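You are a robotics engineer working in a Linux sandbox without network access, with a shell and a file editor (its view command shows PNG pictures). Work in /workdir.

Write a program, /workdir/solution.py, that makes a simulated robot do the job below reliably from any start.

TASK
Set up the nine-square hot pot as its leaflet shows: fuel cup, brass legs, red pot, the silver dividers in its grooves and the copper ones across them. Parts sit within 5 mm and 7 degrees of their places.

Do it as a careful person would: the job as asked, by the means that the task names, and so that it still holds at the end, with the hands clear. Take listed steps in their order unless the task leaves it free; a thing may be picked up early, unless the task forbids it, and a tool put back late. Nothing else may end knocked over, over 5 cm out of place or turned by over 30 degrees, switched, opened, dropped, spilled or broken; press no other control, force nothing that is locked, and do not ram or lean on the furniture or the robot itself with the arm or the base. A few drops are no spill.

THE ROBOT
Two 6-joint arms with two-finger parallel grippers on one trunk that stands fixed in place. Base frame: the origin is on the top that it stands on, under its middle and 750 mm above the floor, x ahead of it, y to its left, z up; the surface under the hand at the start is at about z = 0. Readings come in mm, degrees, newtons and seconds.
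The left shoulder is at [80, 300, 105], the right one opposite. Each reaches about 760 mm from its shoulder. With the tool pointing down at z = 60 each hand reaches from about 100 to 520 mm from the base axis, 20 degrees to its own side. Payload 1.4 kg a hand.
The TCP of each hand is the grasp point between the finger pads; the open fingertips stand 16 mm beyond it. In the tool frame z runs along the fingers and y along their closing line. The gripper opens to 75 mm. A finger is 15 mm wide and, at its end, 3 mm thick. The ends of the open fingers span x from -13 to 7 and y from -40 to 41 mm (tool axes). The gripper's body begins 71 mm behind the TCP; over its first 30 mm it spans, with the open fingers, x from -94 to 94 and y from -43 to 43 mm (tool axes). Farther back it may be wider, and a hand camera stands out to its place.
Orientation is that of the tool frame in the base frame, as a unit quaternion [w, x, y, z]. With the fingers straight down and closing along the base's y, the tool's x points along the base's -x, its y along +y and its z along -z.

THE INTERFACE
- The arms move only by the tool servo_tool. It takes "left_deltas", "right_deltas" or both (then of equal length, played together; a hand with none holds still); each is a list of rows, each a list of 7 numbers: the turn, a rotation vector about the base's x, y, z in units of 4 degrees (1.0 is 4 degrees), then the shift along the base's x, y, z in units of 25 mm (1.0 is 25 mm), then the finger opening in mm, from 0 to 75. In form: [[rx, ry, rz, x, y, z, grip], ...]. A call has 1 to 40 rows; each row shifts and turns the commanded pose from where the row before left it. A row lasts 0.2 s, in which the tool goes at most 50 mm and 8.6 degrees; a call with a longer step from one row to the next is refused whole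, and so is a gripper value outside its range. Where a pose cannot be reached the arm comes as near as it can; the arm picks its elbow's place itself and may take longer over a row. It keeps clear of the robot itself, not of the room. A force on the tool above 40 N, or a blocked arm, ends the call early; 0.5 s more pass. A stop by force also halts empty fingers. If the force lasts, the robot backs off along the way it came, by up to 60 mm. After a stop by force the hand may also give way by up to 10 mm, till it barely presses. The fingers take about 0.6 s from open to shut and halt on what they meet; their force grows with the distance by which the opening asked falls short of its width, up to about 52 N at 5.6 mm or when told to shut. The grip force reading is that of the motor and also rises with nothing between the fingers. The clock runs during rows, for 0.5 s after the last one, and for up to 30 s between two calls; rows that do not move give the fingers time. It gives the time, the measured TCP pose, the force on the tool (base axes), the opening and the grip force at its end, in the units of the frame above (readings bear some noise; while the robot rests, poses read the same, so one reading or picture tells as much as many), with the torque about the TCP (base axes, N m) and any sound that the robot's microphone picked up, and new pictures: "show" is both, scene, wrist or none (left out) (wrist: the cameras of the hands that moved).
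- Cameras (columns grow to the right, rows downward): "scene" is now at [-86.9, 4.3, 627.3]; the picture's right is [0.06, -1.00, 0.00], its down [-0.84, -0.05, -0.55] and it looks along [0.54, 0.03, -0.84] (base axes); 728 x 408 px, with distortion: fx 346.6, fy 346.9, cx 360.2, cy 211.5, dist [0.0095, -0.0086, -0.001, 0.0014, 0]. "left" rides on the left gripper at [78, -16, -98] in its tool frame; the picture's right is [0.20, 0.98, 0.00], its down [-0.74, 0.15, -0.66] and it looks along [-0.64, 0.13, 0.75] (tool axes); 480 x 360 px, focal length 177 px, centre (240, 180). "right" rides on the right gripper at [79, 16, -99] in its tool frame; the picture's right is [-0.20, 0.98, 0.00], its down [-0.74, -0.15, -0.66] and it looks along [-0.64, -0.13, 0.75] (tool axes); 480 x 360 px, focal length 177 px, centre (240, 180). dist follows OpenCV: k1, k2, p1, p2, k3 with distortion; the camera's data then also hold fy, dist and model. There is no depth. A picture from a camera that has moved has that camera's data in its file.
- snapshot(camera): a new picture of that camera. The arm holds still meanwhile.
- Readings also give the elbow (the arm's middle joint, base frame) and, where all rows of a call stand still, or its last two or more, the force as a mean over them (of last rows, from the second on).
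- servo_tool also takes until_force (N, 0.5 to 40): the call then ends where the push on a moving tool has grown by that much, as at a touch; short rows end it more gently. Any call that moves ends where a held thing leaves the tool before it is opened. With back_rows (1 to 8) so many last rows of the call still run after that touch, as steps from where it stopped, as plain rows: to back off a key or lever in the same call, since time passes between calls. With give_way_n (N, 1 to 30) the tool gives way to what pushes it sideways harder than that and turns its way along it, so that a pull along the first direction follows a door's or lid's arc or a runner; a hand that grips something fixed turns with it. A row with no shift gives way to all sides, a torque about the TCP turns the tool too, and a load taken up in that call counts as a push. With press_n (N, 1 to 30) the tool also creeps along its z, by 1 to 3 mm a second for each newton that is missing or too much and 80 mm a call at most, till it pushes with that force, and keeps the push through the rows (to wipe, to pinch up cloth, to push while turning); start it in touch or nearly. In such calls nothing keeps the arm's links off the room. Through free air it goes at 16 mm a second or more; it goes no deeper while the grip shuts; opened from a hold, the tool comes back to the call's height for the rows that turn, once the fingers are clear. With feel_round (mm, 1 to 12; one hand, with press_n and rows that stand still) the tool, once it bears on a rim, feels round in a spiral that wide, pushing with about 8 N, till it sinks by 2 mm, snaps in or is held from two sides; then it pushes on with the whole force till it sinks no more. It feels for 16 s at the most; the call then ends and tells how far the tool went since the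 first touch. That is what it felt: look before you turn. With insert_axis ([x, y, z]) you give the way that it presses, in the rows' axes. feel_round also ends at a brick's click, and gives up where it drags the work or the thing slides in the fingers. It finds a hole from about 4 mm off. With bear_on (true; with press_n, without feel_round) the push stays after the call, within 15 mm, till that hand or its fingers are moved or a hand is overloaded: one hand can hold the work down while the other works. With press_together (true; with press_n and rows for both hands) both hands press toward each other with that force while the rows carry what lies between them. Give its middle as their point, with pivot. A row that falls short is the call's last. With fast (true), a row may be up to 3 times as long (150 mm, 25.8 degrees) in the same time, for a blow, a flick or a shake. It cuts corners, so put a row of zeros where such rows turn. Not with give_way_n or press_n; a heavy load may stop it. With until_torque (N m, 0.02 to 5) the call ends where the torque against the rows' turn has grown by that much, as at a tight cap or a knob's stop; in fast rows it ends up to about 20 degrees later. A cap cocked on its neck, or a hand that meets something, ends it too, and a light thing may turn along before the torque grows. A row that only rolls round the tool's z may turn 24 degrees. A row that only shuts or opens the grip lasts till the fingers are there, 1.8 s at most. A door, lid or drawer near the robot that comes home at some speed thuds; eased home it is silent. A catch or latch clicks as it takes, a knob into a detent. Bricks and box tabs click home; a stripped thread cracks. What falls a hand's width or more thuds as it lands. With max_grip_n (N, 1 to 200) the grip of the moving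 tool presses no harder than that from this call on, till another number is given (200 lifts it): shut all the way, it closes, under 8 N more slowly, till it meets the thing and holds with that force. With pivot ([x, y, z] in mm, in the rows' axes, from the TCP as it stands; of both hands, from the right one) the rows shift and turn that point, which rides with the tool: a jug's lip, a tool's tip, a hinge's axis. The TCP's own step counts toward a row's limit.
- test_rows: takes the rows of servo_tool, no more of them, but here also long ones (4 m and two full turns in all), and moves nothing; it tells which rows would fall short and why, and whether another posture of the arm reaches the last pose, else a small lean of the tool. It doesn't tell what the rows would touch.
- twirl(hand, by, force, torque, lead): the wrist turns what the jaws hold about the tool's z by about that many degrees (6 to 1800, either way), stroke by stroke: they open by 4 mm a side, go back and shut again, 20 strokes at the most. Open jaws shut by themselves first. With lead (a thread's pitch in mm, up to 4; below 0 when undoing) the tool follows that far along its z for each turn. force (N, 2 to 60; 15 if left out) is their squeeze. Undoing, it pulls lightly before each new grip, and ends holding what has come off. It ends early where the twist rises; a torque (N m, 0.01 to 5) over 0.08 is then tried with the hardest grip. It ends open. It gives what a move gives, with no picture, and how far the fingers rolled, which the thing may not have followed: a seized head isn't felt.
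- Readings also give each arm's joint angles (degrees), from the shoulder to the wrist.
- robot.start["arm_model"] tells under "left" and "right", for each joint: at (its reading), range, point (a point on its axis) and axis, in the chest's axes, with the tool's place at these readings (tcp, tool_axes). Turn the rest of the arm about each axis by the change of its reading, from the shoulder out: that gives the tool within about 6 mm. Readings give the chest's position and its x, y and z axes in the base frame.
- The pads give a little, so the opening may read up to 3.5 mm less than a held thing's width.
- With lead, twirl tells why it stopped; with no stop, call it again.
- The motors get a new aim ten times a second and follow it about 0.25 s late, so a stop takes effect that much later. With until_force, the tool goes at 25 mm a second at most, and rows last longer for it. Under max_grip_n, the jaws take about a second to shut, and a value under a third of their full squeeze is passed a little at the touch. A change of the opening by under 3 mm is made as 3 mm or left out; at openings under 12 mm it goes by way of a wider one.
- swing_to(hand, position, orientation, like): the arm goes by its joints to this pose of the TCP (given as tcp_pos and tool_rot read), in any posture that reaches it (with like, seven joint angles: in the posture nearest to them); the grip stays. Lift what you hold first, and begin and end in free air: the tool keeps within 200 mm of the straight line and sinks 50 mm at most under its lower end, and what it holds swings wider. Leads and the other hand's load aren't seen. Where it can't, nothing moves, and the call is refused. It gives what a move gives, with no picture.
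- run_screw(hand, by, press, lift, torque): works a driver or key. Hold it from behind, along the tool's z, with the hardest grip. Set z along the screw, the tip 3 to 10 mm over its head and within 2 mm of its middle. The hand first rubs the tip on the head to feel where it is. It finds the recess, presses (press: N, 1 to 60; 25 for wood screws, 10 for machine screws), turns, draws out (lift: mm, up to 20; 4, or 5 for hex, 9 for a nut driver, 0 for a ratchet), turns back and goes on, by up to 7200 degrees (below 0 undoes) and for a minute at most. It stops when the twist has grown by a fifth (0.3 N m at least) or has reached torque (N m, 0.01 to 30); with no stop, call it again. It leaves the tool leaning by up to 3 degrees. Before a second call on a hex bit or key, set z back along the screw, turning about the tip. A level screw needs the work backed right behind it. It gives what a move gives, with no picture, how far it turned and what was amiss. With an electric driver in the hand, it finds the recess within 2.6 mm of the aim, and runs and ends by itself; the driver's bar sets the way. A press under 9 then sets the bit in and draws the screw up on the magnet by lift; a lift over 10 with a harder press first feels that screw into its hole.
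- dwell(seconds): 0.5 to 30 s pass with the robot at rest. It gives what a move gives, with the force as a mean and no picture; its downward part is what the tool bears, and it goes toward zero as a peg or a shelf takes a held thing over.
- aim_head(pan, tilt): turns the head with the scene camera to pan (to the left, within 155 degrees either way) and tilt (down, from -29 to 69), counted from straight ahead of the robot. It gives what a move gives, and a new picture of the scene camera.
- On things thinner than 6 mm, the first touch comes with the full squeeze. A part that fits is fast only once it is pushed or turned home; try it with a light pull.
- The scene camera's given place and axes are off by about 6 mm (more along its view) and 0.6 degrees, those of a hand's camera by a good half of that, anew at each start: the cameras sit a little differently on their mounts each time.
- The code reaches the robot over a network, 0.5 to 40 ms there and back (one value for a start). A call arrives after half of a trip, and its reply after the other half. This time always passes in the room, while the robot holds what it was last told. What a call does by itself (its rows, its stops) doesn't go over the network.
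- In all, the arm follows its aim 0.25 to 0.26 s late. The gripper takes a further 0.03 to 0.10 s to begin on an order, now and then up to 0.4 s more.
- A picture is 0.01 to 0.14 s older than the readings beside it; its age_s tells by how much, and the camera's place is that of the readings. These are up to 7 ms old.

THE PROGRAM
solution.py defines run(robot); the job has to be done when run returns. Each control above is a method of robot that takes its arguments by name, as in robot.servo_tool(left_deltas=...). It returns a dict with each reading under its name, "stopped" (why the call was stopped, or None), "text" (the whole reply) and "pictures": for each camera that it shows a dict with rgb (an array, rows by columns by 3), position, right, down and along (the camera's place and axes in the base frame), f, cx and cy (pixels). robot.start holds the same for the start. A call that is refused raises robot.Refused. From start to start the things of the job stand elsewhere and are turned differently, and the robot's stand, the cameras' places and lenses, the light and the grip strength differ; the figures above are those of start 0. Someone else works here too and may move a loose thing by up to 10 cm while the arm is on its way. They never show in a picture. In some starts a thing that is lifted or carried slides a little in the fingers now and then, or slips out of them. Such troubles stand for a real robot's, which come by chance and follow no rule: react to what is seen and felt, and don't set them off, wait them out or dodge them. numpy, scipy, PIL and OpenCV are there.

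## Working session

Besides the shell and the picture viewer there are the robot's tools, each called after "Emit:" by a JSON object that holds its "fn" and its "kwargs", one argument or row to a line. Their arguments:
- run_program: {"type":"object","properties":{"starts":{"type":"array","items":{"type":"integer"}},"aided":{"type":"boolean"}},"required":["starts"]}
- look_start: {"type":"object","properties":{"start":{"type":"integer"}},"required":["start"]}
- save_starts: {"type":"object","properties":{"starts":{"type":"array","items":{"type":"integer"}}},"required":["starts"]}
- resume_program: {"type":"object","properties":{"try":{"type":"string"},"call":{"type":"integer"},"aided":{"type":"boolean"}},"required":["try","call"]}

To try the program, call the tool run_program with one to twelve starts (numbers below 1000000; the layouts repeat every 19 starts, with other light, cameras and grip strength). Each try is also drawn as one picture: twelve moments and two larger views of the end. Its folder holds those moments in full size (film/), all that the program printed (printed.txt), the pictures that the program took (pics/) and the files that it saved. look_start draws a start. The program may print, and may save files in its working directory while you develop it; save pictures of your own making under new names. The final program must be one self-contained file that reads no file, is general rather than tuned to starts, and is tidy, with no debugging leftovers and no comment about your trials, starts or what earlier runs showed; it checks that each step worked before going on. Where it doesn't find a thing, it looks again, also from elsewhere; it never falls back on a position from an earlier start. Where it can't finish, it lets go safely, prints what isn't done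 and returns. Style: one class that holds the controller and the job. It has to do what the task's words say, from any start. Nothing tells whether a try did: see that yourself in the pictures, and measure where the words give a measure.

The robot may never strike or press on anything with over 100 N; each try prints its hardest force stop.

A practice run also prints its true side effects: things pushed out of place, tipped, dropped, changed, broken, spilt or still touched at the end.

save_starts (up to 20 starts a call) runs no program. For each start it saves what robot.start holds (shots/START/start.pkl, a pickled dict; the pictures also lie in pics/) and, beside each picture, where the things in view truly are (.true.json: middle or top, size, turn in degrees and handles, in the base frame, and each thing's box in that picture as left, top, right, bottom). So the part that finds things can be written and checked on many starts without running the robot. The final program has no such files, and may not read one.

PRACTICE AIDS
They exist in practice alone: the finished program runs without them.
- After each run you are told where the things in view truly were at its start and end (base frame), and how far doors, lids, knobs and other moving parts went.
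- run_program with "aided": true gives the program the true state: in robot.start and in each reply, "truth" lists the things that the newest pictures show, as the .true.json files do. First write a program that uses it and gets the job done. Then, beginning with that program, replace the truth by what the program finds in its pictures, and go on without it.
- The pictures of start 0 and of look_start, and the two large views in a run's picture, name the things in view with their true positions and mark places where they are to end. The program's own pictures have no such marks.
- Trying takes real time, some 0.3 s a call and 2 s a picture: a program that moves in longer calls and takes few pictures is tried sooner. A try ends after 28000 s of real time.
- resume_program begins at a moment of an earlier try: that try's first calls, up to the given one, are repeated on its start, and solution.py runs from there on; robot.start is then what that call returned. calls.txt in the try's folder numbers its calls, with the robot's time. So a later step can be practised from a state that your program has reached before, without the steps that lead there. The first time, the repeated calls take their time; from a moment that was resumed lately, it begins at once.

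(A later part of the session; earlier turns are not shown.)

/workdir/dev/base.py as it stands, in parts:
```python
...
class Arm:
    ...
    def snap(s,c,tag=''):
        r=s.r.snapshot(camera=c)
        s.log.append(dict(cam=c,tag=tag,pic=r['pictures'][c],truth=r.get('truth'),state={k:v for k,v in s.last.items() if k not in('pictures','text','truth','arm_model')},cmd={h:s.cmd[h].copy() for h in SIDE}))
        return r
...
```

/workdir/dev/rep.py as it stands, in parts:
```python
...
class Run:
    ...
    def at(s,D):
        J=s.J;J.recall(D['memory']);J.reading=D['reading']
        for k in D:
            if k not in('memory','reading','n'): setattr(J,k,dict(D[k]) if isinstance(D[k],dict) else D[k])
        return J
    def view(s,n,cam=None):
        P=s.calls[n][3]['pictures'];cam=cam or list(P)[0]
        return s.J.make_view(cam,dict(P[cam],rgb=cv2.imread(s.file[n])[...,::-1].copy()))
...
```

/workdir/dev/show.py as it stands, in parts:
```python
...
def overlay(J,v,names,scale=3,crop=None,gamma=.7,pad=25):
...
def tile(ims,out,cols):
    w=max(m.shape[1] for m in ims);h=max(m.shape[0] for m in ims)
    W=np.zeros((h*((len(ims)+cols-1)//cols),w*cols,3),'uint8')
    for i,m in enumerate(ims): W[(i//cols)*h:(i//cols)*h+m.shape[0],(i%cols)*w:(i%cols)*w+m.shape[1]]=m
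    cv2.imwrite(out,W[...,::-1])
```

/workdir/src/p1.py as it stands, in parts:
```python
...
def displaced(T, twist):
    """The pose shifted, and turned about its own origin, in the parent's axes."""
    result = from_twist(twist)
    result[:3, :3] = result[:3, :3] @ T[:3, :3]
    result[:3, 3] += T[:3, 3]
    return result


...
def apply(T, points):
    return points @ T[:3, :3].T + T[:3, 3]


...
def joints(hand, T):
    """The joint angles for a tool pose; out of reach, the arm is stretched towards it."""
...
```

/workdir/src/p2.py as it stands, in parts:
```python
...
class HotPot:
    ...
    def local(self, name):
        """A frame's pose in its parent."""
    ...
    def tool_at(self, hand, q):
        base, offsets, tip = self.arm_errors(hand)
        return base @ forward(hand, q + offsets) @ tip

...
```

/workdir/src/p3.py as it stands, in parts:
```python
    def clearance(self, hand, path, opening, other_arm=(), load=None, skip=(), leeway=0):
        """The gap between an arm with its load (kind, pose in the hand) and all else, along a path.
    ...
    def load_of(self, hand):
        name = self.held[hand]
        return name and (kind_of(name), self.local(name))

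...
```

```bash
cd /workdir; grep -E " s rack" runs/023_start50/trace.txt | sed 's/  */ /g' | cut -c1-100 | head -18; cat > dev/t47.py <<'EOF'
import sys; sys.path.insert(0,'/workdir/dev')
from rep import *
R=Run('023_start50');snap={e['pic']:e for e in R.log if e['kind']=='snap'};ims=[]
for n in (289,316,334,346):
    J=R.at(snap[n]['before']);ims.append(overlay(J,R.view(n),['rack','pot','copper 1','copper 2']+['silver 2']*(n<340),2,(280,90,680,300)))
tile(ims,'/workdir/dev/a.png',2)
J=R.at(snap[300]['before']);c=R.calls[301];T=J.goal['right']
for i,r in enumerate(c[2]['right_deltas']):
    T=displaced(T,np.r_[25*np.array(r[3:6]),np.radians(4*np.array(r[:3]))]);q=joints('right',T)
    P=apply(J.tool_at('right',q)@J.local('silver 2'),np.array([[-88,0,0],[88,0,0.]]))
    if i%3==0: print(i,T[:3,3].round(),P.round().tolist(),J.clearance('right',[q],3,load=J.load_of('right')).round())
EOF
python dev/t47.py
```

```text
 #14 s rack share 0.86 surprise 0.67 evidence 121.05 moved [0.5 1. 0. ] [0. 0. 0.4]
 #33 s rack share 0.81 surprise 0.29 evidence 119.77 moved [0. 0.1 0. ] [ 0. 0. -0.]
 #61 s rack share 0.80 surprise 0.29 evidence 119.84 moved [0. 0. 0.] [ 0. 0. -0.]
 #126 s rack share 0.84 surprise 0.38 evidence 118.04 moved [-0.1 0.3 0. ] [ 0. 0. -0.]
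 #164 s rack share 0.83 surprise 0.19 evidence 114.90 moved [0. 0.2 0. ] [ 0. 0. -0.]
 #194 s rack share 0.84 surprise 0.23 evidence 113.37 moved [-0.1 0.1 0. ] [-0. 0. -0.1]
 #223 s rack share 0.82 surprise 0.29 evidence 106.06 moved [-0.1 0.3 0. ] [-0. 0. -0.1]
 #257 s rack share 0.82 surprise 0.15 evidence 107.03 moved [-0.1 0.1 0. ] [-0. 0. -0.]
 #289 s rack share 0.80 surprise 0.15 evidence 112.54 moved [-0.1 -0.1 0. ] [-0. 0. 0.]
 #316 s rack share 0.62 surprise 0.54 evidence 40.36 moved [-0.1 0.3 -0. ] [ 0. 0. -0.2]
 #334 s rack share 0.62 surprise 0.39 evidence 40.95 moved [-0.1 0.1 -0. ] [ 0. 0. -0.1]
 #346 s rack share 0.62 surprise 0.40 evidence 40.39 moved [-0.1 0.1 -0. ] [ 0. 0. -0.]
 #365 s rack share 0.61 surprise 0.24 evidence 40.64 moved [-0. 0. -0.] [ 0. 0. -0.]
 #424 s rack share 0.61 surprise 0.31 evidence 40.40 moved [-0. 0. -0.] [ 0. 0. -0.]
 #525 s rack share 0.82 surprise 1.19 evidence 107.59 moved [1.1 0.6 0. ] [ 0. -0. -0.2]
 #622 s rack share 0.82 surprise 0.56 evidence 108.31 moved [0.2 0.1 0. ] [-0. -0. -0.]
 #714 s rack share 0.83 surprise 0.43 evidence 109.28 moved [0.1 0.1 0. ] [-0. -0. -0.]
 #733 s rack share 0.83 surprise 0.31 evidence 108.68 moved [ 0. 0. -0.] [-0. -0. -0.]
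0 [ 300. -320.   80.] [[272.0, -151.0, 45.0], [295.0, -325.0, 45.0]] [22.]
3 [ 300. -320.  115.] [[272.0, -151.0, 81.0], [295.0, -325.0, 81.0]] [32.]
6 [ 300. -320.  180.] [[279.0, -152.0, 135.0], [302.0, -326.0, 145.0]] [46.]
9 [ 357. -278.  205.] [[351.0, -113.0, 150.0], [366.0, -287.0, 170.0]] [37.]
12 [ 392. -214.  224.] [[410.0, -52.0, 172.0], [406.0, -227.0, 190.0]] [25.]
15 [ 401. -159.  237.] [[440.0, 1.0, 195.0], [419.0, -174.0, 203.0]] [43.]
18 [ 401. -137.  242.] [[449.0, 21.0, 207.0], [420.0, -152.0, 208.0]] [47.]
```

View /workdir/dev/a.png

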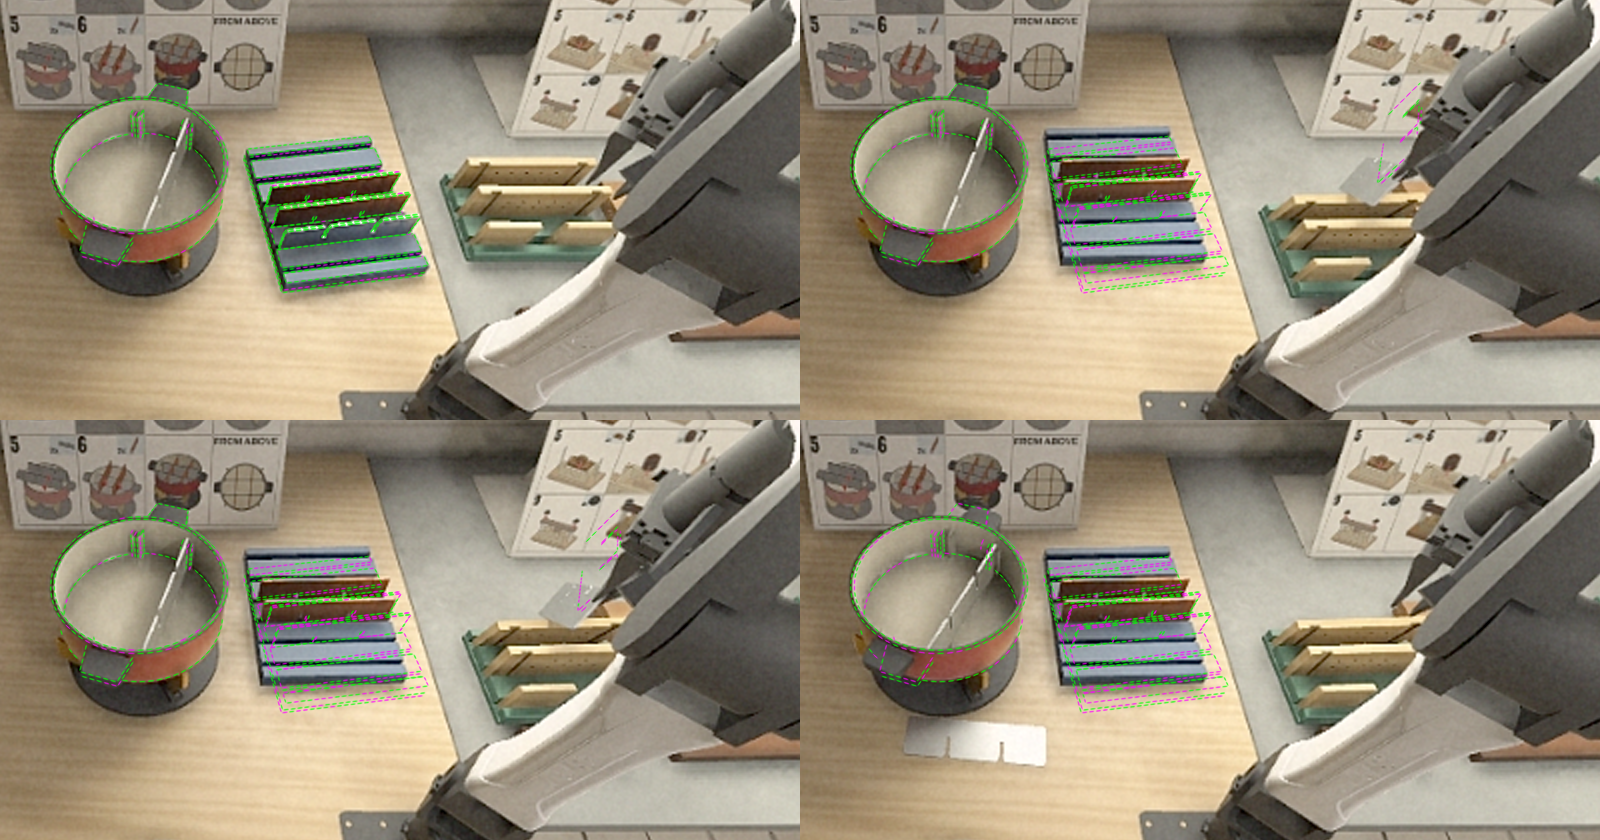

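```bash
cd /workdir && wc -l src/*.py && cat src/p1.py
```

```text
  662 src/p1.py
  343 src/p2.py
  916 src/p3.py
 1921 total
"""Sets up the nine-square hot pot: fuel cup, brass legs, red pot, silver and copper dividers.

The arms' readings are too rough for the fits of this job, so every thing, camera and arm is a
frame in one Kalman filter, which is fed by fitting edge models of the things to the pictures.
Each part is planned, picked, measured in the hand, lined up over its seat, lowered by feel and
checked. Lengths are in mm and angles in degrees; a twist is a shift and a rotation vector (rad).
"""
import functools
import itertools
import math
from types import SimpleNamespace as Record

import cv2
import numpy as np
from scipy.ndimage import gaussian_filter1d
from scipy.spatial import ConvexHull
from scipy.spatial.distance import cdist
from scipy.spatial.transform import Rotation


# ---------------------------------------------------------------------------------- rigid motion

def pose(x=0.0, y=0.0, z=0.0, yaw=0.0, pitch=0.0, roll=0.0):
    a, b, c = math.radians(yaw), math.radians(pitch), math.radians(roll)
    ca, sa, cb, sb, cc, sc = (f(v) for v in (a, b, c) for f in (math.cos, math.sin))
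    return np.array([[ca * cb, ca * sb * sc - sa * cc, ca * sb * cc + sa * sc, x],
                     [sa * cb, sa * sb * sc + ca * cc, sa * sb * cc - ca * sc, y],
                     [-sb, cb * sc, cb * cc, z], [0, 0, 0, 1]])


def from_axes(position, axes):
    T = pose(*position)
    u, _, v = np.linalg.svd(np.transpose(axes))
    T[:3, :3] = u @ v
    return T


def from_twist(twist):
    T = np.eye(4)
    T[:3, :3] = cv2.Rodrigues(np.array(twist[3:], float))[0]
    T[:3, 3] = twist[:3]
    return T


def invert(T):
    result = np.eye(4)
    result[:3, :3] = T[:3, :3].T
    result[:3, 3] = -T[:3, 3] @ T[:3, :3]
    return result


def difference(A, B):
    """The shift and the turn, in the parent's axes, that take pose A to pose B."""
    turn = cv2.Rodrigues(B[:3, :3] @ A[:3, :3].T)[0].ravel()
    return np.concatenate([B[:3, 3] - A[:3, 3], turn])


def displaced(T, twist):
    """The pose shifted, and turned about its own origin, in the parent's axes."""
    result = from_twist(twist)
    result[:3, :3] = result[:3, :3] @ T[:3, :3]
    result[:3, 3] += T[:3, 3]
    return result


def size(twist):
    """The length of a twist in mm and its angle in degrees."""
    return np.linalg.norm(twist[:3]), math.degrees(np.linalg.norm(twist[3:]))


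def adjoint(T):
    result = np.zeros((6, 6))
    result[:3, :3] = result[3:, 3:] = T[:3, :3]
    result[:3, 3:] = np.cross(T[:3, 3], T[:3, :3].T).T
    return result


def apply(T, points):
    return points @ T[:3, :3].T + T[:3, 3]


def apply_each(poses, points):
    return points @ poses[:, :3, :3].transpose(0, 2, 1) + poses[:, None, :3, 3]


def jostled(poses, centre, shifts, turns):
    """Many poses, each shifted, and turned about a point that rides with it."""
    result = poses.copy()
    result[:, :3, :3] = Rotation.from_rotvec(turns).as_matrix() @ poses[:, :3, :3]
    result[:, :3, 3] += shifts + (poses - result)[:, :3, :3] @ centre
    return result


def raised(T, height):
    return pose(z=height) @ T


def backed(T, distance):
    """A tool's pose, drawn back along its fingers."""
    return T @ pose(z=-distance)


def spread(x, y, z, roll, pitch, yaw):
    """Standard deviations of a frame's twist, from mm and degrees."""
    return np.array([x, y, z, *np.radians([roll, pitch, yaw])])


# ------------------------------------------------------------------------------------- the robot

SIDE = {'left': 1, 'right': -1}
OTHER = {'left': 'right', 'right': 'left'}
LOW = np.array([-148, -88, 26, -88, 2, -118.0])
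HIGH = np.array([173, 118, 175, 88, 178, 118.0])
PARKED = np.array([-40, 0, 92, 78, 90, 0.0])
UPPER_ARM, FOREARM, FOREARM_BEND = 264.0, math.hypot(245, 60), math.degrees(math.atan2(60, 245))
DOWN = pose(pitch=180)
WRIST_TO_TOOL = DOWN @ pose(44, 0, 166.3)
FINGER_BALLS, GRIPPER_BALLS = 28, 42
MAST = np.array([[0, 0, 15, 60]] + [[-0.15 * z, 0, z, 32] for z in range(60, 600, 35)])


def links(hand, q):
    """Shoulder, elbow and wrist points, and the tool's pose, at the joint angles q."""
    s = SIDE[hand]
    shoulder = pose(60, 300 * s, 105, yaw=-s * q[0]) @ pose(20, pitch=q[1])
    elbow = shoulder @ pose(z=UPPER_ARM, pitch=q[2] - 90)
    wrist = elbow @ pose(245, 0, 60, pitch=q[3] - 90)
    tool = wrist @ pose(z=-74, roll=s * (q[4] - 90)) @ pose(yaw=s * q[5]) @ WRIST_TO_TOOL
    return shoulder[:3, 3], elbow[:3, 3], wrist[:3, 3], tool


def forward(hand, q):
    return links(hand, q)[3]


def joints(hand, T):
    """The joint angles for a tool pose; out of reach, the arm is stretched towards it."""
    s = SIDE[hand]
    W = pose(-60, -300 * s, -105) @ T @ invert(WRIST_TO_TOOL)
    azimuth = math.degrees(math.atan2(W[1, 3], W[0, 3]))
    W = pose(yaw=-azimuth) @ W
    pitch = math.atan2(W[0, 2], W[2, 2])
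    lean = -math.asin(max(-1.0, min(1.0, W[1, 2])))
    roll = math.atan2(W[1, 0], W[1, 1])
    u, v = W[0, 3] - 20 + 74 * math.sin(pitch), W[2, 3] + 74 * math.cos(pitch)
    cosine = (u * u + v * v - UPPER_ARM ** 2 - FOREARM ** 2) / (2 * UPPER_ARM * FOREARM)
    bend = math.acos(max(-1.0, min(1.0, cosine)))
    sag = math.atan2(FOREARM * math.sin(bend), UPPER_ARM + FOREARM * math.cos(bend))
    q1, q2 = math.degrees(math.atan2(u, v) - sag), math.degrees(bend) + FOREARM_BEND
    return np.array([-s * azimuth, q1, q2, math.degrees(pitch) + 180 - q1 - q2,
                     90 + s * math.degrees(lean), s * math.degrees(roll)])


def room(q):
    """Degrees left to the nearest joint limit."""
    return min((q - LOW).min(), (HIGH - q).min())


def cramped(path):
    """Whether a path of joint angles passes so near the shoulder that the arm whips round or folds up."""
    azimuth, pitch = np.transpose(path)[:2]
    return np.abs(np.diff(azimuth)).max() > 14 or pitch.min() < min(-55, pitch[0] - 3, pitch[-1] - 3)


def camera_mount(hand):
    s = SIDE[hand]
    return from_axes([79, -16.4 * s, -99.55],
                     [[.2028 * s, .9792, 0], [-.7382, .1528 * s, -.657], [-.6433, .1333 * s, .7538]])


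def hand_balls(hand, opening):
    """Balls (x, y, z, radius) in the tool frame that cover fingers, body and camera."""
    finger = [(4, 12, 3), (-4, 12, 3), (3, 3, 4), (-11, 2, 4), (2, -9, 5), (-21, -9, 5),
              (-1, -22, 8), (-32, -21, 6), (-3, -38, 11), (-44, -35, 7), (-6, -56, 14),
              (-34, -54, 14), (-60, -51, 9), (-78, -65, 13)]
    balls = [(x, s * (opening / 2 + r), z, r) for x, z, r in finger for s in (1, -1)]
    balls += [(x, y, -92, 25) for x in (-76, -44, -12) for y in (-26, 0, 26)]
    balls += [(-84, y, -84, 18) for y in (-36, 36)]
    balls += [(x, -14 * SIDE[hand], z, r) for x, z, r in ((22, -108, 18), (52, -112, 18), (87, -108, 27))]
    balls += [(-44, 0, -128, 40), (-44, 0, -166, 42)]
    return np.array(balls, float)


# ---------------------------------------------------------------------------------------- shapes

def circle(radius, z, sides):
    angle = np.linspace(0, 2 * np.pi, sides + 1)
    radius *= 1 + (np.pi / sides) ** 2 / 3
    return np.c_[radius * np.cos(angle), radius * np.sin(angle), np.full(sides + 1, z)]


def rectangle(x0, x1, y0, y1, z):
    return np.array([[x0, y0, z], [x1, y0, z], [x1, y1, z], [x0, y1, z], [x0, y0, z]], float)


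def lattice(xs, ys):
    return np.array([(x, y, 0) for x in xs for y in ys], float)


def sectors(loops):
    """The convex pieces of a ring whose cross-section runs through the given loops."""
    return [np.concatenate([loop[i:i + 2] for loop in loops]) for i in range(len(loops[0]) - 1)]


def pieces(lines, length=9.0):
    """Polylines cut into short straight pieces, as an array of end-point pairs."""
    result = []
    for line in lines:
        for a, b in zip(np.array(line, float), np.array(line[1:], float)):
            stops = np.linspace(a, b, max(1, round(np.linalg.norm(b - a) / length)) + 1)
            result += zip(stops, stops[1:])
    return np.array(result).reshape(-1, 2, 3)


def thinned(items, count):
    return items[::math.ceil(len(items) / count)]


def wrapping(points, count=90):
    """Spots strewn evenly over the convex hull of some points, and its normals there."""
    hull = ConvexHull(points)
    a, b, c = points[hull.simplices.T]
    areas = np.cumsum(np.linalg.norm(np.cross(b - a, c - a), axis=1))
    face = np.searchsorted(areas, (np.arange(count) + 0.5) / count * areas[-1])
    u, v = (np.arange(count)[:, None] * step % 1 for step in (0.7549, 0.5698))
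    u, v = np.where(u + v > 1, [1 - u, 1 - v], [u, v])
    return a[face] + u * (b - a)[face] + v * (c - a)[face], hull.equations[face, :3]


def shape(lines, solids, **skin):
    """A model: edge pieces and coloured points to be seen, and convex solids that hide and obstruct."""
    hulls = [ConvexHull(points).equations for points in solids]
    hulls = [hull[np.unique(hull.round(2), axis=0, return_index=True)[1]] for hull in hulls]
    faces = max(map(len, hulls))
    corners = np.concatenate(solids)
    centre = (corners.min(0) + corners.max(0)) / 2
    return Record(edges=pieces(lines), skin=skin, solids=solids, centre=centre,
                  planes=np.array([np.resize(hull, (faces, 4)) for hull in hulls]),
                  radius=np.linalg.norm(corners - centre, axis=1).max())


def flat_shape(outline, polygons, thickness, colour):
    def faces(points):
        return [np.array([(x, s * thickness / 2, z) for x, z in points]) for s in (1, -1)]

    front, back = faces(outline + outline[:1])
    inside = [spot for spot in itertools.product(range(-84, 85, 12), range(4, 92, 11))
              if cv2.pointPolygonTest(np.array(outline, 'f4'), spot, True) > 2.5]
    return shape([front, back, *zip(front[1:], back[1:])], [np.concatenate(faces(p)) for p in polygons],
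                 **({colour: np.concatenate(faces(inside))} if colour else {}))


def plate_shape():
    disc = [circle(103, z, 64) for z in (12, 0)]
    ring = [(34.4, 12), (34.4, 21), (31.4, 21), (28.9, 18), (28.9, 12)]
    lines = disc + [circle(r, z, 24) for r, z in ring]
    solids = [np.r_[circle(103, 0, 16), circle(103, 12, 16)] * [.99, .99, 1]]
    solids += sectors([circle(r, z, 12) for r, z in ring])
    socket = [(51, 96.2, 9, 12), (51, 96.2, 9, 27), (54.2, 93.2, 5.8, 27), (56.1, 91.1, 3.8, 24),
              (56.1, 91.1, 3.8, 12)]
    for yaw in (45, 135, 225, 315):
        loops = [apply(pose(yaw=yaw), rectangle(a, b, -w, w, z)) for a, b, w, z in socket]
        lines += loops[:4] + list(zip(loops[0][1:], loops[1][1:]))
        solids += sectors(loops)
    return shape(lines, solids, dark=np.r_[circle(45, 12, 12), circle(98, 12, 20)])


def cup_shape():
    wall = [(28, 0), (28, 38), (25.8, 38), (25.8, 34.8)]
    solids = sectors([circle(r, z, 12) for r, z in wall[:3] + [(25.8, 0)]])
    solids.append(np.r_[circle(25.8, 0, 12), circle(25.8, 34.8, 12)])
    return shape([circle(r, z, 24) for r, z in wall], solids, blue=np.r_[circle(9, 35, 6), circle(20, 35, 12)])


def pot_shape():
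    wall = [(100.6, 5), (100.6, 64), (96.4, 64), (94.5, 6)]
    lines = [circle(r, z, 64) for r, z in wall]
    solids = sectors([circle(r, z, 32) for r, z in wall[:3] + [(96.4, 5)]])
    solids.append(np.r_[circle(96, 0, 16), circle(96, 6, 16)])
    for end in (1, -1):
        handle = np.array([[97, 26.3, 58], [131.2, 20.5, 58], [131.2, -20.5, 58], [97, -26.3, 58]])
        handle = np.r_[handle, handle - [0, 0, 9]] * [end, 1, 1]
        lines += [handle[:4], handle[4:]]
        solids.append(handle)
        for side, (out, lip, inner) in itertools.product((1, -1), ((26.6, 28.7, 30.9), (39, 36.9, 34.7))):
            front = np.array([[79.5, out, 6], [79.5, out, 48], [79.5, lip, 48], [79.5, inner, 44.8],
                              [79.5, inner, 6]])
            back = np.c_[np.sqrt(96.4 ** 2 - front[:, 1] ** 2), front[:, 1:]]
            front, back = front * [end, side, 1], back * [end, side, 1]
            lines += [front[:2], front[3:], back[:2]] + [[front[i], back[i]] for i in (0, 1, 3)]
            solids.append(np.r_[front, back])
    return shape(lines, solids, red=np.r_[circle(101, 20, 24), circle(101, 42, 24)],
                 dark=lattice((-125, -110, 110, 125), (-15, 0, 15)) + [0, 0, 58])


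def leg_shape():
    o = [(-17, 0), (17, 0), (17, 19), (39, 64), (39, 92), (35, 92), (28.3, 82), (28.3, 76), (-31.5, 76),
         (-17, 18)]
    polygons = [o[:3] + o[9:], o[2:4] + [(39, 76)] + o[8:], [(39, 75), *o[4:7], (28.3, 75)]]
    return flat_shape(o, polygons, 7, 'brass')


def divider_shape(slots_up):
    o = [(-88, 0), (88, 0), (88, 47.5), (85.5, 52)]
    for x in (GRID, -GRID):
        o += [(x + 5, 52), (x + 2.1, 46.5), (x + 2.1, 26), (x - 2.1, 26), (x - 2.1, 46.5), (x - 5, 52)]
    o += [(-85.5, 52), (-88, 47.5)]
    polygons = [o[:2] + [(88, 26), (-88, 26)]]
    polygons += [teeth + [(teeth[0][0], 25), (teeth[-1][0], 25)] for teeth in (o[2:6], o[8:12], o[14:])]
    outline, *polygons = [[(x, z if slots_up else 52 - z) for x, z in p] for p in [o] + polygons]
    return flat_shape(outline, polygons, 3, None if slots_up else 'red')


def rack_shape():
    lines = [rectangle(-95, 95, -114.5, 114.5, z) for z in (0, 8)]
    solids = [np.concatenate(lines)]
    slots = [(-94, 2.1), (-59, 2.1), (-24, 2.1), (11, 2.1), (51.5, 4), (94.5, 4)]
    sides = [-112] + [y + s * w for y, w in slots for s in (-1, 1)] + [112]
    for a, b in zip(sides[::2], sides[1::2]):
        top = rectangle(-93, 93, a + 1.9 * (a > -112), b - 1.9 * (b < 112), 22)
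        waist = rectangle(-93, 93, a, b, 19)
        lines += [top] + [edge for edge in (waist[:2], waist[2:4]) if abs(edge[0, 1]) < 112]
        solids.append(np.r_[top, waist, rectangle(-93, 93, a, b, 8)])
    tops = lattice(range(-88, 89, 22), (-107, -85, -68, -50, -33, -15, 2, 20, 40, 62, 84, 107))
    return shape(lines, solids, blue=tops + [0, 0, 22])


def gripper_shape(hand, opening):
    """The fingers' edges as the hand's own camera sees them, and what hides its view."""
    tip_in, tip_out, knee = (7.16, -.6, 12.09), (7.05, 2.85, 13.23), (7.52, 7.31, -13.48)
    bulge, root, heel = (6.79, 23.81, -50.96), (7.22, 3.63, -57.01), (-4.96, -.47, 11.57)
    ends = {-SIDE[hand]: [(7.14, 25.84, -62.86), (8.47, 4.43, -63.52)], SIDE[hand]: [(6.39, 23.87, -71.49)]}
    wedge = [tip_in, tip_out, knee, bulge, heel, (-5, 3, 12), (7, 0, -72), (7, 27, -72), (-88, 0, -72),
             (-88, 27, -72)]
    lines, solids = [], [np.r_[rectangle(-88, 9, -50, 50, -105), rectangle(-88, 9, -50, 50, -63)]]
    for s, end in ends.items():
        inner = [root, tip_in] + [heel, (-49.7, 2.17, -37.4)] * (opening > 30)
        outer, inner, solid = [(np.array(points) + [0, opening / 2, 0]) * [1, s, 1]
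                               for points in ([tip_out, knee, bulge] + end, inner, wedge)]
        lines += [outer, inner]
        solids.append(solid)
    return shape(lines, solids)


# ---------------------------------------------------------------------------------- the hot pot
< truncated lines 351-376 >
...dth, yaw, spots):
    """Grasps across the width of a flat part that lies on its side."""
    depths = [(20 - thickness / 2, 5, 4), (12 - thickness / 2, 0, 3)]
    return [grasp(pose(x, 0, z, roll=side) @ from_above(0, 0, height, yaw + flip, tilt), width, width + 18,
                  (3, .6, 2, 2, 4, 1.5), cost + extra + (tilt / 15) ** 2, press=press)
            for x, z, cost in spots for side in (90, -90) for flip in (0, 180)
            for height, press, extra in depths for tilt in (-25, -12, 0, 12, 25, 38)]


def part(model, grasps, heavy=False, **facts):
    """A kind of part, with those of the grasps in which it stays clear of the gripper's body."""
    body = hand_balls('left', 0)[FINGER_BALLS:]
    points = model.edges[:, 0]
    return Record(shape=model, wrapping=wrapping(points), heavy=heavy, **facts, grasps=[
        g for g in grasps if (cdist(points, apply(g.pose, body[:, :3])) - body[:, 3]).min() > 4])


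GRID = 32.9
DIVIDER_GRASPS = (
    face_grasps(3, 16, [(x, 36, abs(x) / 25) for x in (0, 10, -10, 24, -24, 40, -40, 54, -54, 78, -78)],
                [(x, z, 3) for x, z in ((74, 26), (-74, 26), (40, 16), (-40, 16))])
    + edge_grasps(3, 52, 0, [(0, 26, 0), (56, 26, 2), (-56, 26, 2)]))
DIVIDER = dict(base='pot', squeeze=200, sunk=14, hover=65, turns=(0, 180), play=spread(1, .4, .3, .7, .3, .3))
KINDS = {
    'cup': part(
        cup_shape(),
        [grasp(from_above(0, 0, z, yaw, tilt), 56, 75, (2, .5, 3, 1, 3, .5), cost, tilt if z == 30 else None)
         for z, cost, tilts in ((30, 0, range(5, 60, 10)), (19, 2, range(60, 331, 30)), (10, 2, (150, 180, 210)))
         for yaw in range(0, 360, 20) for tilt in tilts],
        base='plate', seats=[pose(z=12)], turns=range(0, 360, 10), squeeze=25, sunk=0, hover=18, entry=9,
        play=spread(.6, .6, .2, .2, .2, .1)),
    'leg': part(
        leg_shape(),
        face_grasps(7, 26, [(0, 58, 0), (0, 46, 1)], [(x, z, 2) for x, z in ((0, 12), (26, 64), (-16, 64))])
        + edge_grasps(7, 34, 90, [(0, 9, 0)]),
        base='plate', seats=[pose(yaw=yaw) @ pose(73.5, 0, 12) for yaw in (45, 135, 225, 315)], turns=(0,),
        squeeze=200, sunk=14, hover=24, entry=15, play=spread(.4, .3, .2, 1.2, .7, .5)),
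    'pot': part(
        pot_shape(),
        [grasp(pose(yaw=around) @ from_above(0, 98.5, 45, yaw, tilt), 4.2, 28, (4, .7, 3, 1.5, 3, 3), 0, tilt)
         for around in range(0, 360, 10) if abs((around + 90) % 180 - 90) <= 50
         for yaw in (0, 180) for tilt in range(0, 41, 10)],
        base='plate', seats=[pose(z=88)], turns=(0, 90, 180, 270), squeeze=200, sunk=0, hover=26, entry=16,
        heavy=True, play=spread(.7, .7, .3, .2, .2, 1)),
    'silver': part(divider_shape(True), DIVIDER_GRASPS, seats=[pose(0, y, 6) for y in (GRID, -GRID)],
                   entry=42, **DIVIDER),
    'copper': part(divider_shape(False), DIVIDER_GRASPS, seats=[pose(x, 0, 6, yaw=90) for x in (GRID, -GRID)],
                   entry=58, **DIVIDER),
}
SHAPES = {'plate': plate_shape(), 'rack': rack_shape(), **{k: spec.shape for k, spec in KINDS.items()}}
RACKED = {'silver 1': (0, -94), 'silver 2': (0, -59), 'copper 1': (0, -24), 'copper 2': (0, 11),
          'leg 1': (-50, 51.5), 'leg 2': (42, 51.5), 'leg 3': (-50, 94.5), 'leg 4': (42, 94.5)}

# For the things on the table: a circle of edge (radius, height), a disc of colour (colour, radius,
# height), and the turn after which the thing looks the same again.
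LOOKS = {'plate': Record(rim=(103, 12), disc=('dark', 95, 12), period=90),
         'pot': Record(rim=(98.5, 64), disc=None, period=180),
         'cup': Record(rim=(26, 37), disc=('blue', 22, 35), period=1),
         'rack': Record(rim=None, disc=('gaudy', 105, 35), period=360)}

# The mean and the spread of the tints of the metals, and of what they may lie on.
TINTS = {'leg': ((.27, .72, -.4), (.08, .22, .5)), 'copper': ((.45, .33, -.6), (.13, .18, .5)),
         'silver': ((0, .04, -.3), (.07, .1, .4)), 'rack': ((-.19, -.22, -.2), (.08, .07, .5)),
         'plate': ((.01, .03, -.9), (.05, .06, .3)), 'table': ((.15, .28, .15), (.05, .06, .35)),
         'enamel': ((.05, .17, 0), (.04, .05, .4)), 'paint': ((.75, .33, -.1), (.2, .08, .3))}


def changed(record, **fields):
    return Record(**{**vars(record), **fields})


def kind_of(name):
    return name.split()[0]


def gaps_between(hand, grasps, others):
    """The gaps between a hand in each of some grasps and the other hand in each of some others."""
    def balls(side, g):
        local = hand_balls(side, g.opening)
        return np.c_[apply(g.pose, local[:, :3]), local[:, 3]]

    theirs = np.concatenate([balls(OTHER[hand], g) for g in others])
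    gaps = [(cdist(own[:, :3], theirs[:, :3]) - own[:, 3:]).min(0) - theirs[:, 3]
            for own in (balls(hand, g) for g in grasps)]
    return np.reshape(gaps, (len(grasps), len(others), -1)).min(2)


def tightness(gap, least, ample):
    """The cost of having less than ample room."""
    lack = np.clip((ample - gap) / (ample - least), 0, 1)
    return np.where(gap > least, 5 * lack ** 2 + 8 * lack ** 10, np.inf)


def cheapest(options, extra):
    """The option with the least cost, once its extra cost is added; None if all are endless."""
    best = None
    for option in sorted(options, key=lambda option: option.cost):
        if option.cost >= (best.cost if best else np.inf):
            break
        option.cost += extra(option)
        if option.cost < (best.cost if best else np.inf):
            best = option
    return best


# -------------------------------------------------------------------------------------- pictures

def project(view, points):
    """Pixels of points that are given in the camera's frame."""
    depth = np.maximum(points[..., 2], 1)
    x, y = points[..., 0] / depth, points[..., 1] / depth
    k1, k2, p1, p2 = view.distortion
    r = np.minimum(x * x + y * y, 3)
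    k = 1 + k1 * r + k2 * r * r
    bent = np.stack([x * k + 2 * p1 * x * y + p2 * (r + 2 * x * x),
                     y * k + 2 * p2 * x * y + p1 * (r + 2 * y * y)], -1)
    return bent * view.focal + view.centre


def hidden(points, eye, model, margin):
    """Which points the model's solids, grown by the margin, hide from the eye (all in its frame)."""
    rays = eye - points
    along = np.clip(((model.centre - points) * rays).sum(1) / (rays * rays).sum(1), 0, 1)
    result = np.linalg.norm(points + along[:, None] * rays - model.centre, axis=1) < model.radius + 3
    normals, offsets = model.planes[..., :3], model.planes[..., 3] - margin
    a = np.tensordot(points[result], normals, (1, 2)) + offsets
    b = normals @ eye + offsets
    cut = a / np.where(np.abs(a - b) < 1e-9, 1e-9, a - b)
    enter = np.where(a > 0, np.where(b > 0, 2, cut), 0).max(2)
    leave = np.where((b > 0) & (a <= 0), cut, 1).min(2)
    result[result] = (enter < leave).any(1)
    return result


def scan(view, T, edges, reach, power=1):
    """Samples the picture across edge pieces of a thing at pose T in the camera's frame.

    Gives the offsets sampled (px), each piece's contrast at them, its weight, and how far it
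    moves across itself for a twist of the thing. A power above 1 undoes the picture's gamma,
    which would move blurred edges towards their dark side.
    """
    ends = project(view, apply(T, edges))
    along = ends[:, 1] - ends[:, 0]
    length = np.linalg.norm(along, axis=1) + 1e-9
    normal = along[:, ::-1] * [-1, 1] / length[:, None]
    offsets = np.arange(-reach - 1, reach + 1.01, 0.5)
    grid = (ends.mean(1)[:, None, None] + along[:, None, None] * np.linspace(-.4, .4, 7)[:, None, None]
            + normal[:, None, None] * offsets[:, None])
    samples = cv2.remap(view.image, grid.astype('f4').reshape(len(edges), -1, 2), None, cv2.INTER_CUBIC,
                        borderMode=cv2.BORDER_REPLICATE).reshape(len(edges), 7, -1, 3).mean(1)
    level = samples.mean(1, keepdims=True)
    samples = (samples / level) ** power * level / power
    contrast = np.linalg.norm(samples[:, 2:] - samples[:, :-2], axis=2)
    middle = edges.mean(1)
    seen = apply(T, middle)
    moved = project(view, seen[:, None] + 0.01 * T[:3, :3].T) - project(view, seen)[:, None]
    slope = (moved * normal[:, None]).sum(2) / 0.01
    return offsets[1:-1], contrast, np.minimum(length / 8, 1), np.c_[slope, np.cross(middle, slope)]


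def nearest_edges(offsets, contrast, floor, width):
    """For each piece, the offset of the likeliest peak of contrast and how far to trust it."""
    a, b, c = contrast[:, :-2], contrast[:, 1:-1], contrast[:, 2:]
    peak = (b > a) & (b >= c) & (b > floor)
    place = np.where(peak, offsets[1:-1] + 0.25 * (a - c) / np.minimum(a - 2 * b + c, -1e-6), 0)
    trust = peak * b / (b + 2 * floor) * np.exp(-0.5 * (place / width) ** 2)
    best = np.arange(len(trust)), trust.argmax(1)
    return place[best], trust[best]


def edge_maps(view, thin=False):
    """For eight directions, how clearly an edge of that direction runs near (or through) each pixel."""
    image = cv2.GaussianBlur(view.image, (0, 0), 0.8)
    gx, gy = (cv2.Sobel(image, cv2.CV_32F, *order) / 8 for order in ((1, 0), (0, 1)))
    strength = np.sqrt((gx * gx + gy * gy).sum(2))
    across = np.arctan2(2 * (gx * gy).sum(2), (gx * gx - gy * gy).sum(2)) / 2
    maps = np.array([strength / (strength + view.floor) * np.sin(across - k * np.pi / 8) ** 8
                     for k in range(8)], 'f4')
    if thin:
        y, x = np.indices(strength.shape, 'f4')
        for s in (1, -1):
            maps *= strength >= cv2.remap(strength, x + s * np.cos(across), y + s * np.sin(across), cv2.INTER_LINEAR)
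        return maps * (strength > 0.3 * view.floor)
    maps = blurred(maps, 1.2)
    return maps - maps.mean(0)


def blurred(maps, width):
    return np.array([cv2.GaussianBlur(single, (0, 0), width) for single in maps])


def tints(rgb):
    """For each pixel, the logarithms of red over green, of green over blue, and of its brightness."""
    r, g, b = cv2.GaussianBlur(rgb.astype('f4') + 6, (0, 0), 0.8).transpose(2, 0, 1)
    return np.log([r / g, g / b, np.maximum(r, b) / np.median(r)])


def colour_maps(rgb):
    """How much each pixel looks blue, brass, red (or copper), any of these, and dark."""
    redder, greener, brighter = tints(rgb)
    maps = {'blue': (-redder - greener - 0.05) / 0.3, 'red': (redder - 0.35) / 0.2,
            'brass': (greener - np.abs(redder - 0.2) - 0.4) / 0.25}
    maps.update(gaudy=np.max(list(maps.values()), 0), dark=(0.85 - np.exp(brighter)) / 0.3)
    return {colour: np.clip(values, 0, 1) for colour, values in maps.items()}


def metal_map(rgb, kind):
    """How much each pixel's colour speaks for or against the metal of a part, from -1 to 1."""
    values = np.moveaxis(tints(rgb), 0, -1)
    chance = {name: np.exp(-0.5 * np.square((values - mean) / sigma).sum(2)) / np.prod(sigma) + 0.3
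              for name, (mean, sigma) in TINTS.items()}
    return np.clip(0.4 * np.log(chance.pop(kind) / np.max(list(chance.values()), 0)), -1, 1)


def sample(image, pixels, *index):
    """The image's values at the pixels, and zero outside of it."""
    x, y = np.rint(pixels[..., 0]).astype(int), np.rint(pixels[..., 1]).astype(int)
    inside = (x >= 0) & (y >= 0) & (x < image.shape[-1]) & (y < image.shape[-2])
    return image[(*index, y * inside, x * inside)] * inside


def directions(ends):
    """Which of the eight directions each edge piece has, given the pixels of its ends."""
    along = ends[..., 1, :] - ends[..., 0, :]
    return np.rint(np.arctan2(along[..., 1], along[..., 0]) * 8 / np.pi).astype(int) % 8


def edge_strength(maps, ends):
    return sample(maps, ends.mean(-2), directions(ends))


def edge_score(view, maps, camera, edges, places):
    """How well edge pieces match the picture when shifted to each of the places."""
    return edge_strength(maps, project(view, apply(invert(camera), edges + places[:, None, None]))).mean(1)


def colour_score(view, camera, skin, places):
    """How well coloured points match the picture when shifted to each of the places."""
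    back = invert(camera)
    scores = [sample(view.colours[colour], project(view, apply(back, points + places[:, None]))).mean(1)
              for colour, points in skin.items() if len(points)]
    return np.mean(scores, 0) if scores else np.zeros(len(places))


def cells(points):
    """The pixels of points on a map of the table that has 2 mm to a pixel."""
    return (points[..., :2] + [100, 700]) / 2


def skyline(heights, eye):
    """For each cell of a map of heights, the height above which a point there is seen from the eye."""
    (x, y), result = cells(eye), np.zeros_like(heights)
    for t in np.arange(0.01, 0.6, 0.004):
        nearer = cv2.warpAffine(heights, np.array([[1 - t, 0, t * x], [0, 1 - t, t * y]]), heights.shape[::-1],
                                flags=cv2.WARP_INVERSE_MAP | cv2.INTER_NEAREST)
        result = np.maximum(result, (nearer - t * eye[2]) / (1 - t))
    return result


@functools.cache
def aspects(kind):
    """Some edge pieces of a part, directions all around it, and which piece shows from which direction."""
    model, count = SHAPES[kind], np.arange(300)
    edges, height = thinned(model.edges, 170), (count + 0.5) / 150 - 1
    around = np.c_[np.cos(2.4 * count), np.sin(2.4 * count)] * np.sqrt(1 - height ** 2)[:, None]
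    sides = np.c_[around, height]
    return edges, sides, ~np.array([hidden(edges.mean(1), model.centre + 300 * side, model, -0.3) for side in sides])


def resemblance(clues, kind, poses, blur):
    """How well a part, at each of many poses, fills the telling pixels of pictures and fits their edges."""
    (edges, sides, shows), (spots, normals) = aspects(kind), KINDS[kind].wrapping
    some = slice(None, None, 3 if blur > 2 else 1)
    spots, normals = apply_each(poses, spots), normals @ poses[:, :3, :3].transpose(0, 2, 1)
    ends = apply_each(poses, edges[some].reshape(-1, 3)).reshape(len(poses), -1, 2, 3)
    score = 0
    for clue in clues:
        spot_shows, edge_shows = (points[..., 2] > sample(clue.skyline, cells(points)) - 2
                                  for points in (spots, ends.mean(2)))
        rays = clue.camera[:3, 3] - spots
        edge_shows &= shows[:, some][((rays.mean(1)[:, None] @ poses[:, :3, :3])[:, 0] @ sides.T).argmax(1)]
        facing = np.maximum((rays * normals).sum(2), 0) / np.linalg.norm(rays, axis=2)
        filled = sample(clue.telling, project(clue.view, apply(invert(clue.camera), spots))) * facing
        seen = apply(invert(clue.camera), ends)
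        pixels = project(clue.view, seen)
        length = np.linalg.norm(pixels[:, :, 0] - pixels[:, :, 1], axis=2) * seen[:, :, 0, 2] / clue.view.focal[0]
        outlined = edge_strength(clue.edges[blur], pixels) * np.clip(length / 9, 0, 1.5)
        distinct = np.minimum(0.25 + 5 * facing.mean(1), 1)
        score += 2 * (filled * spot_shows).mean(1) + 4 * (outlined * edge_shows).mean(1) * distinct
    return score / math.sqrt(len(clues))
```

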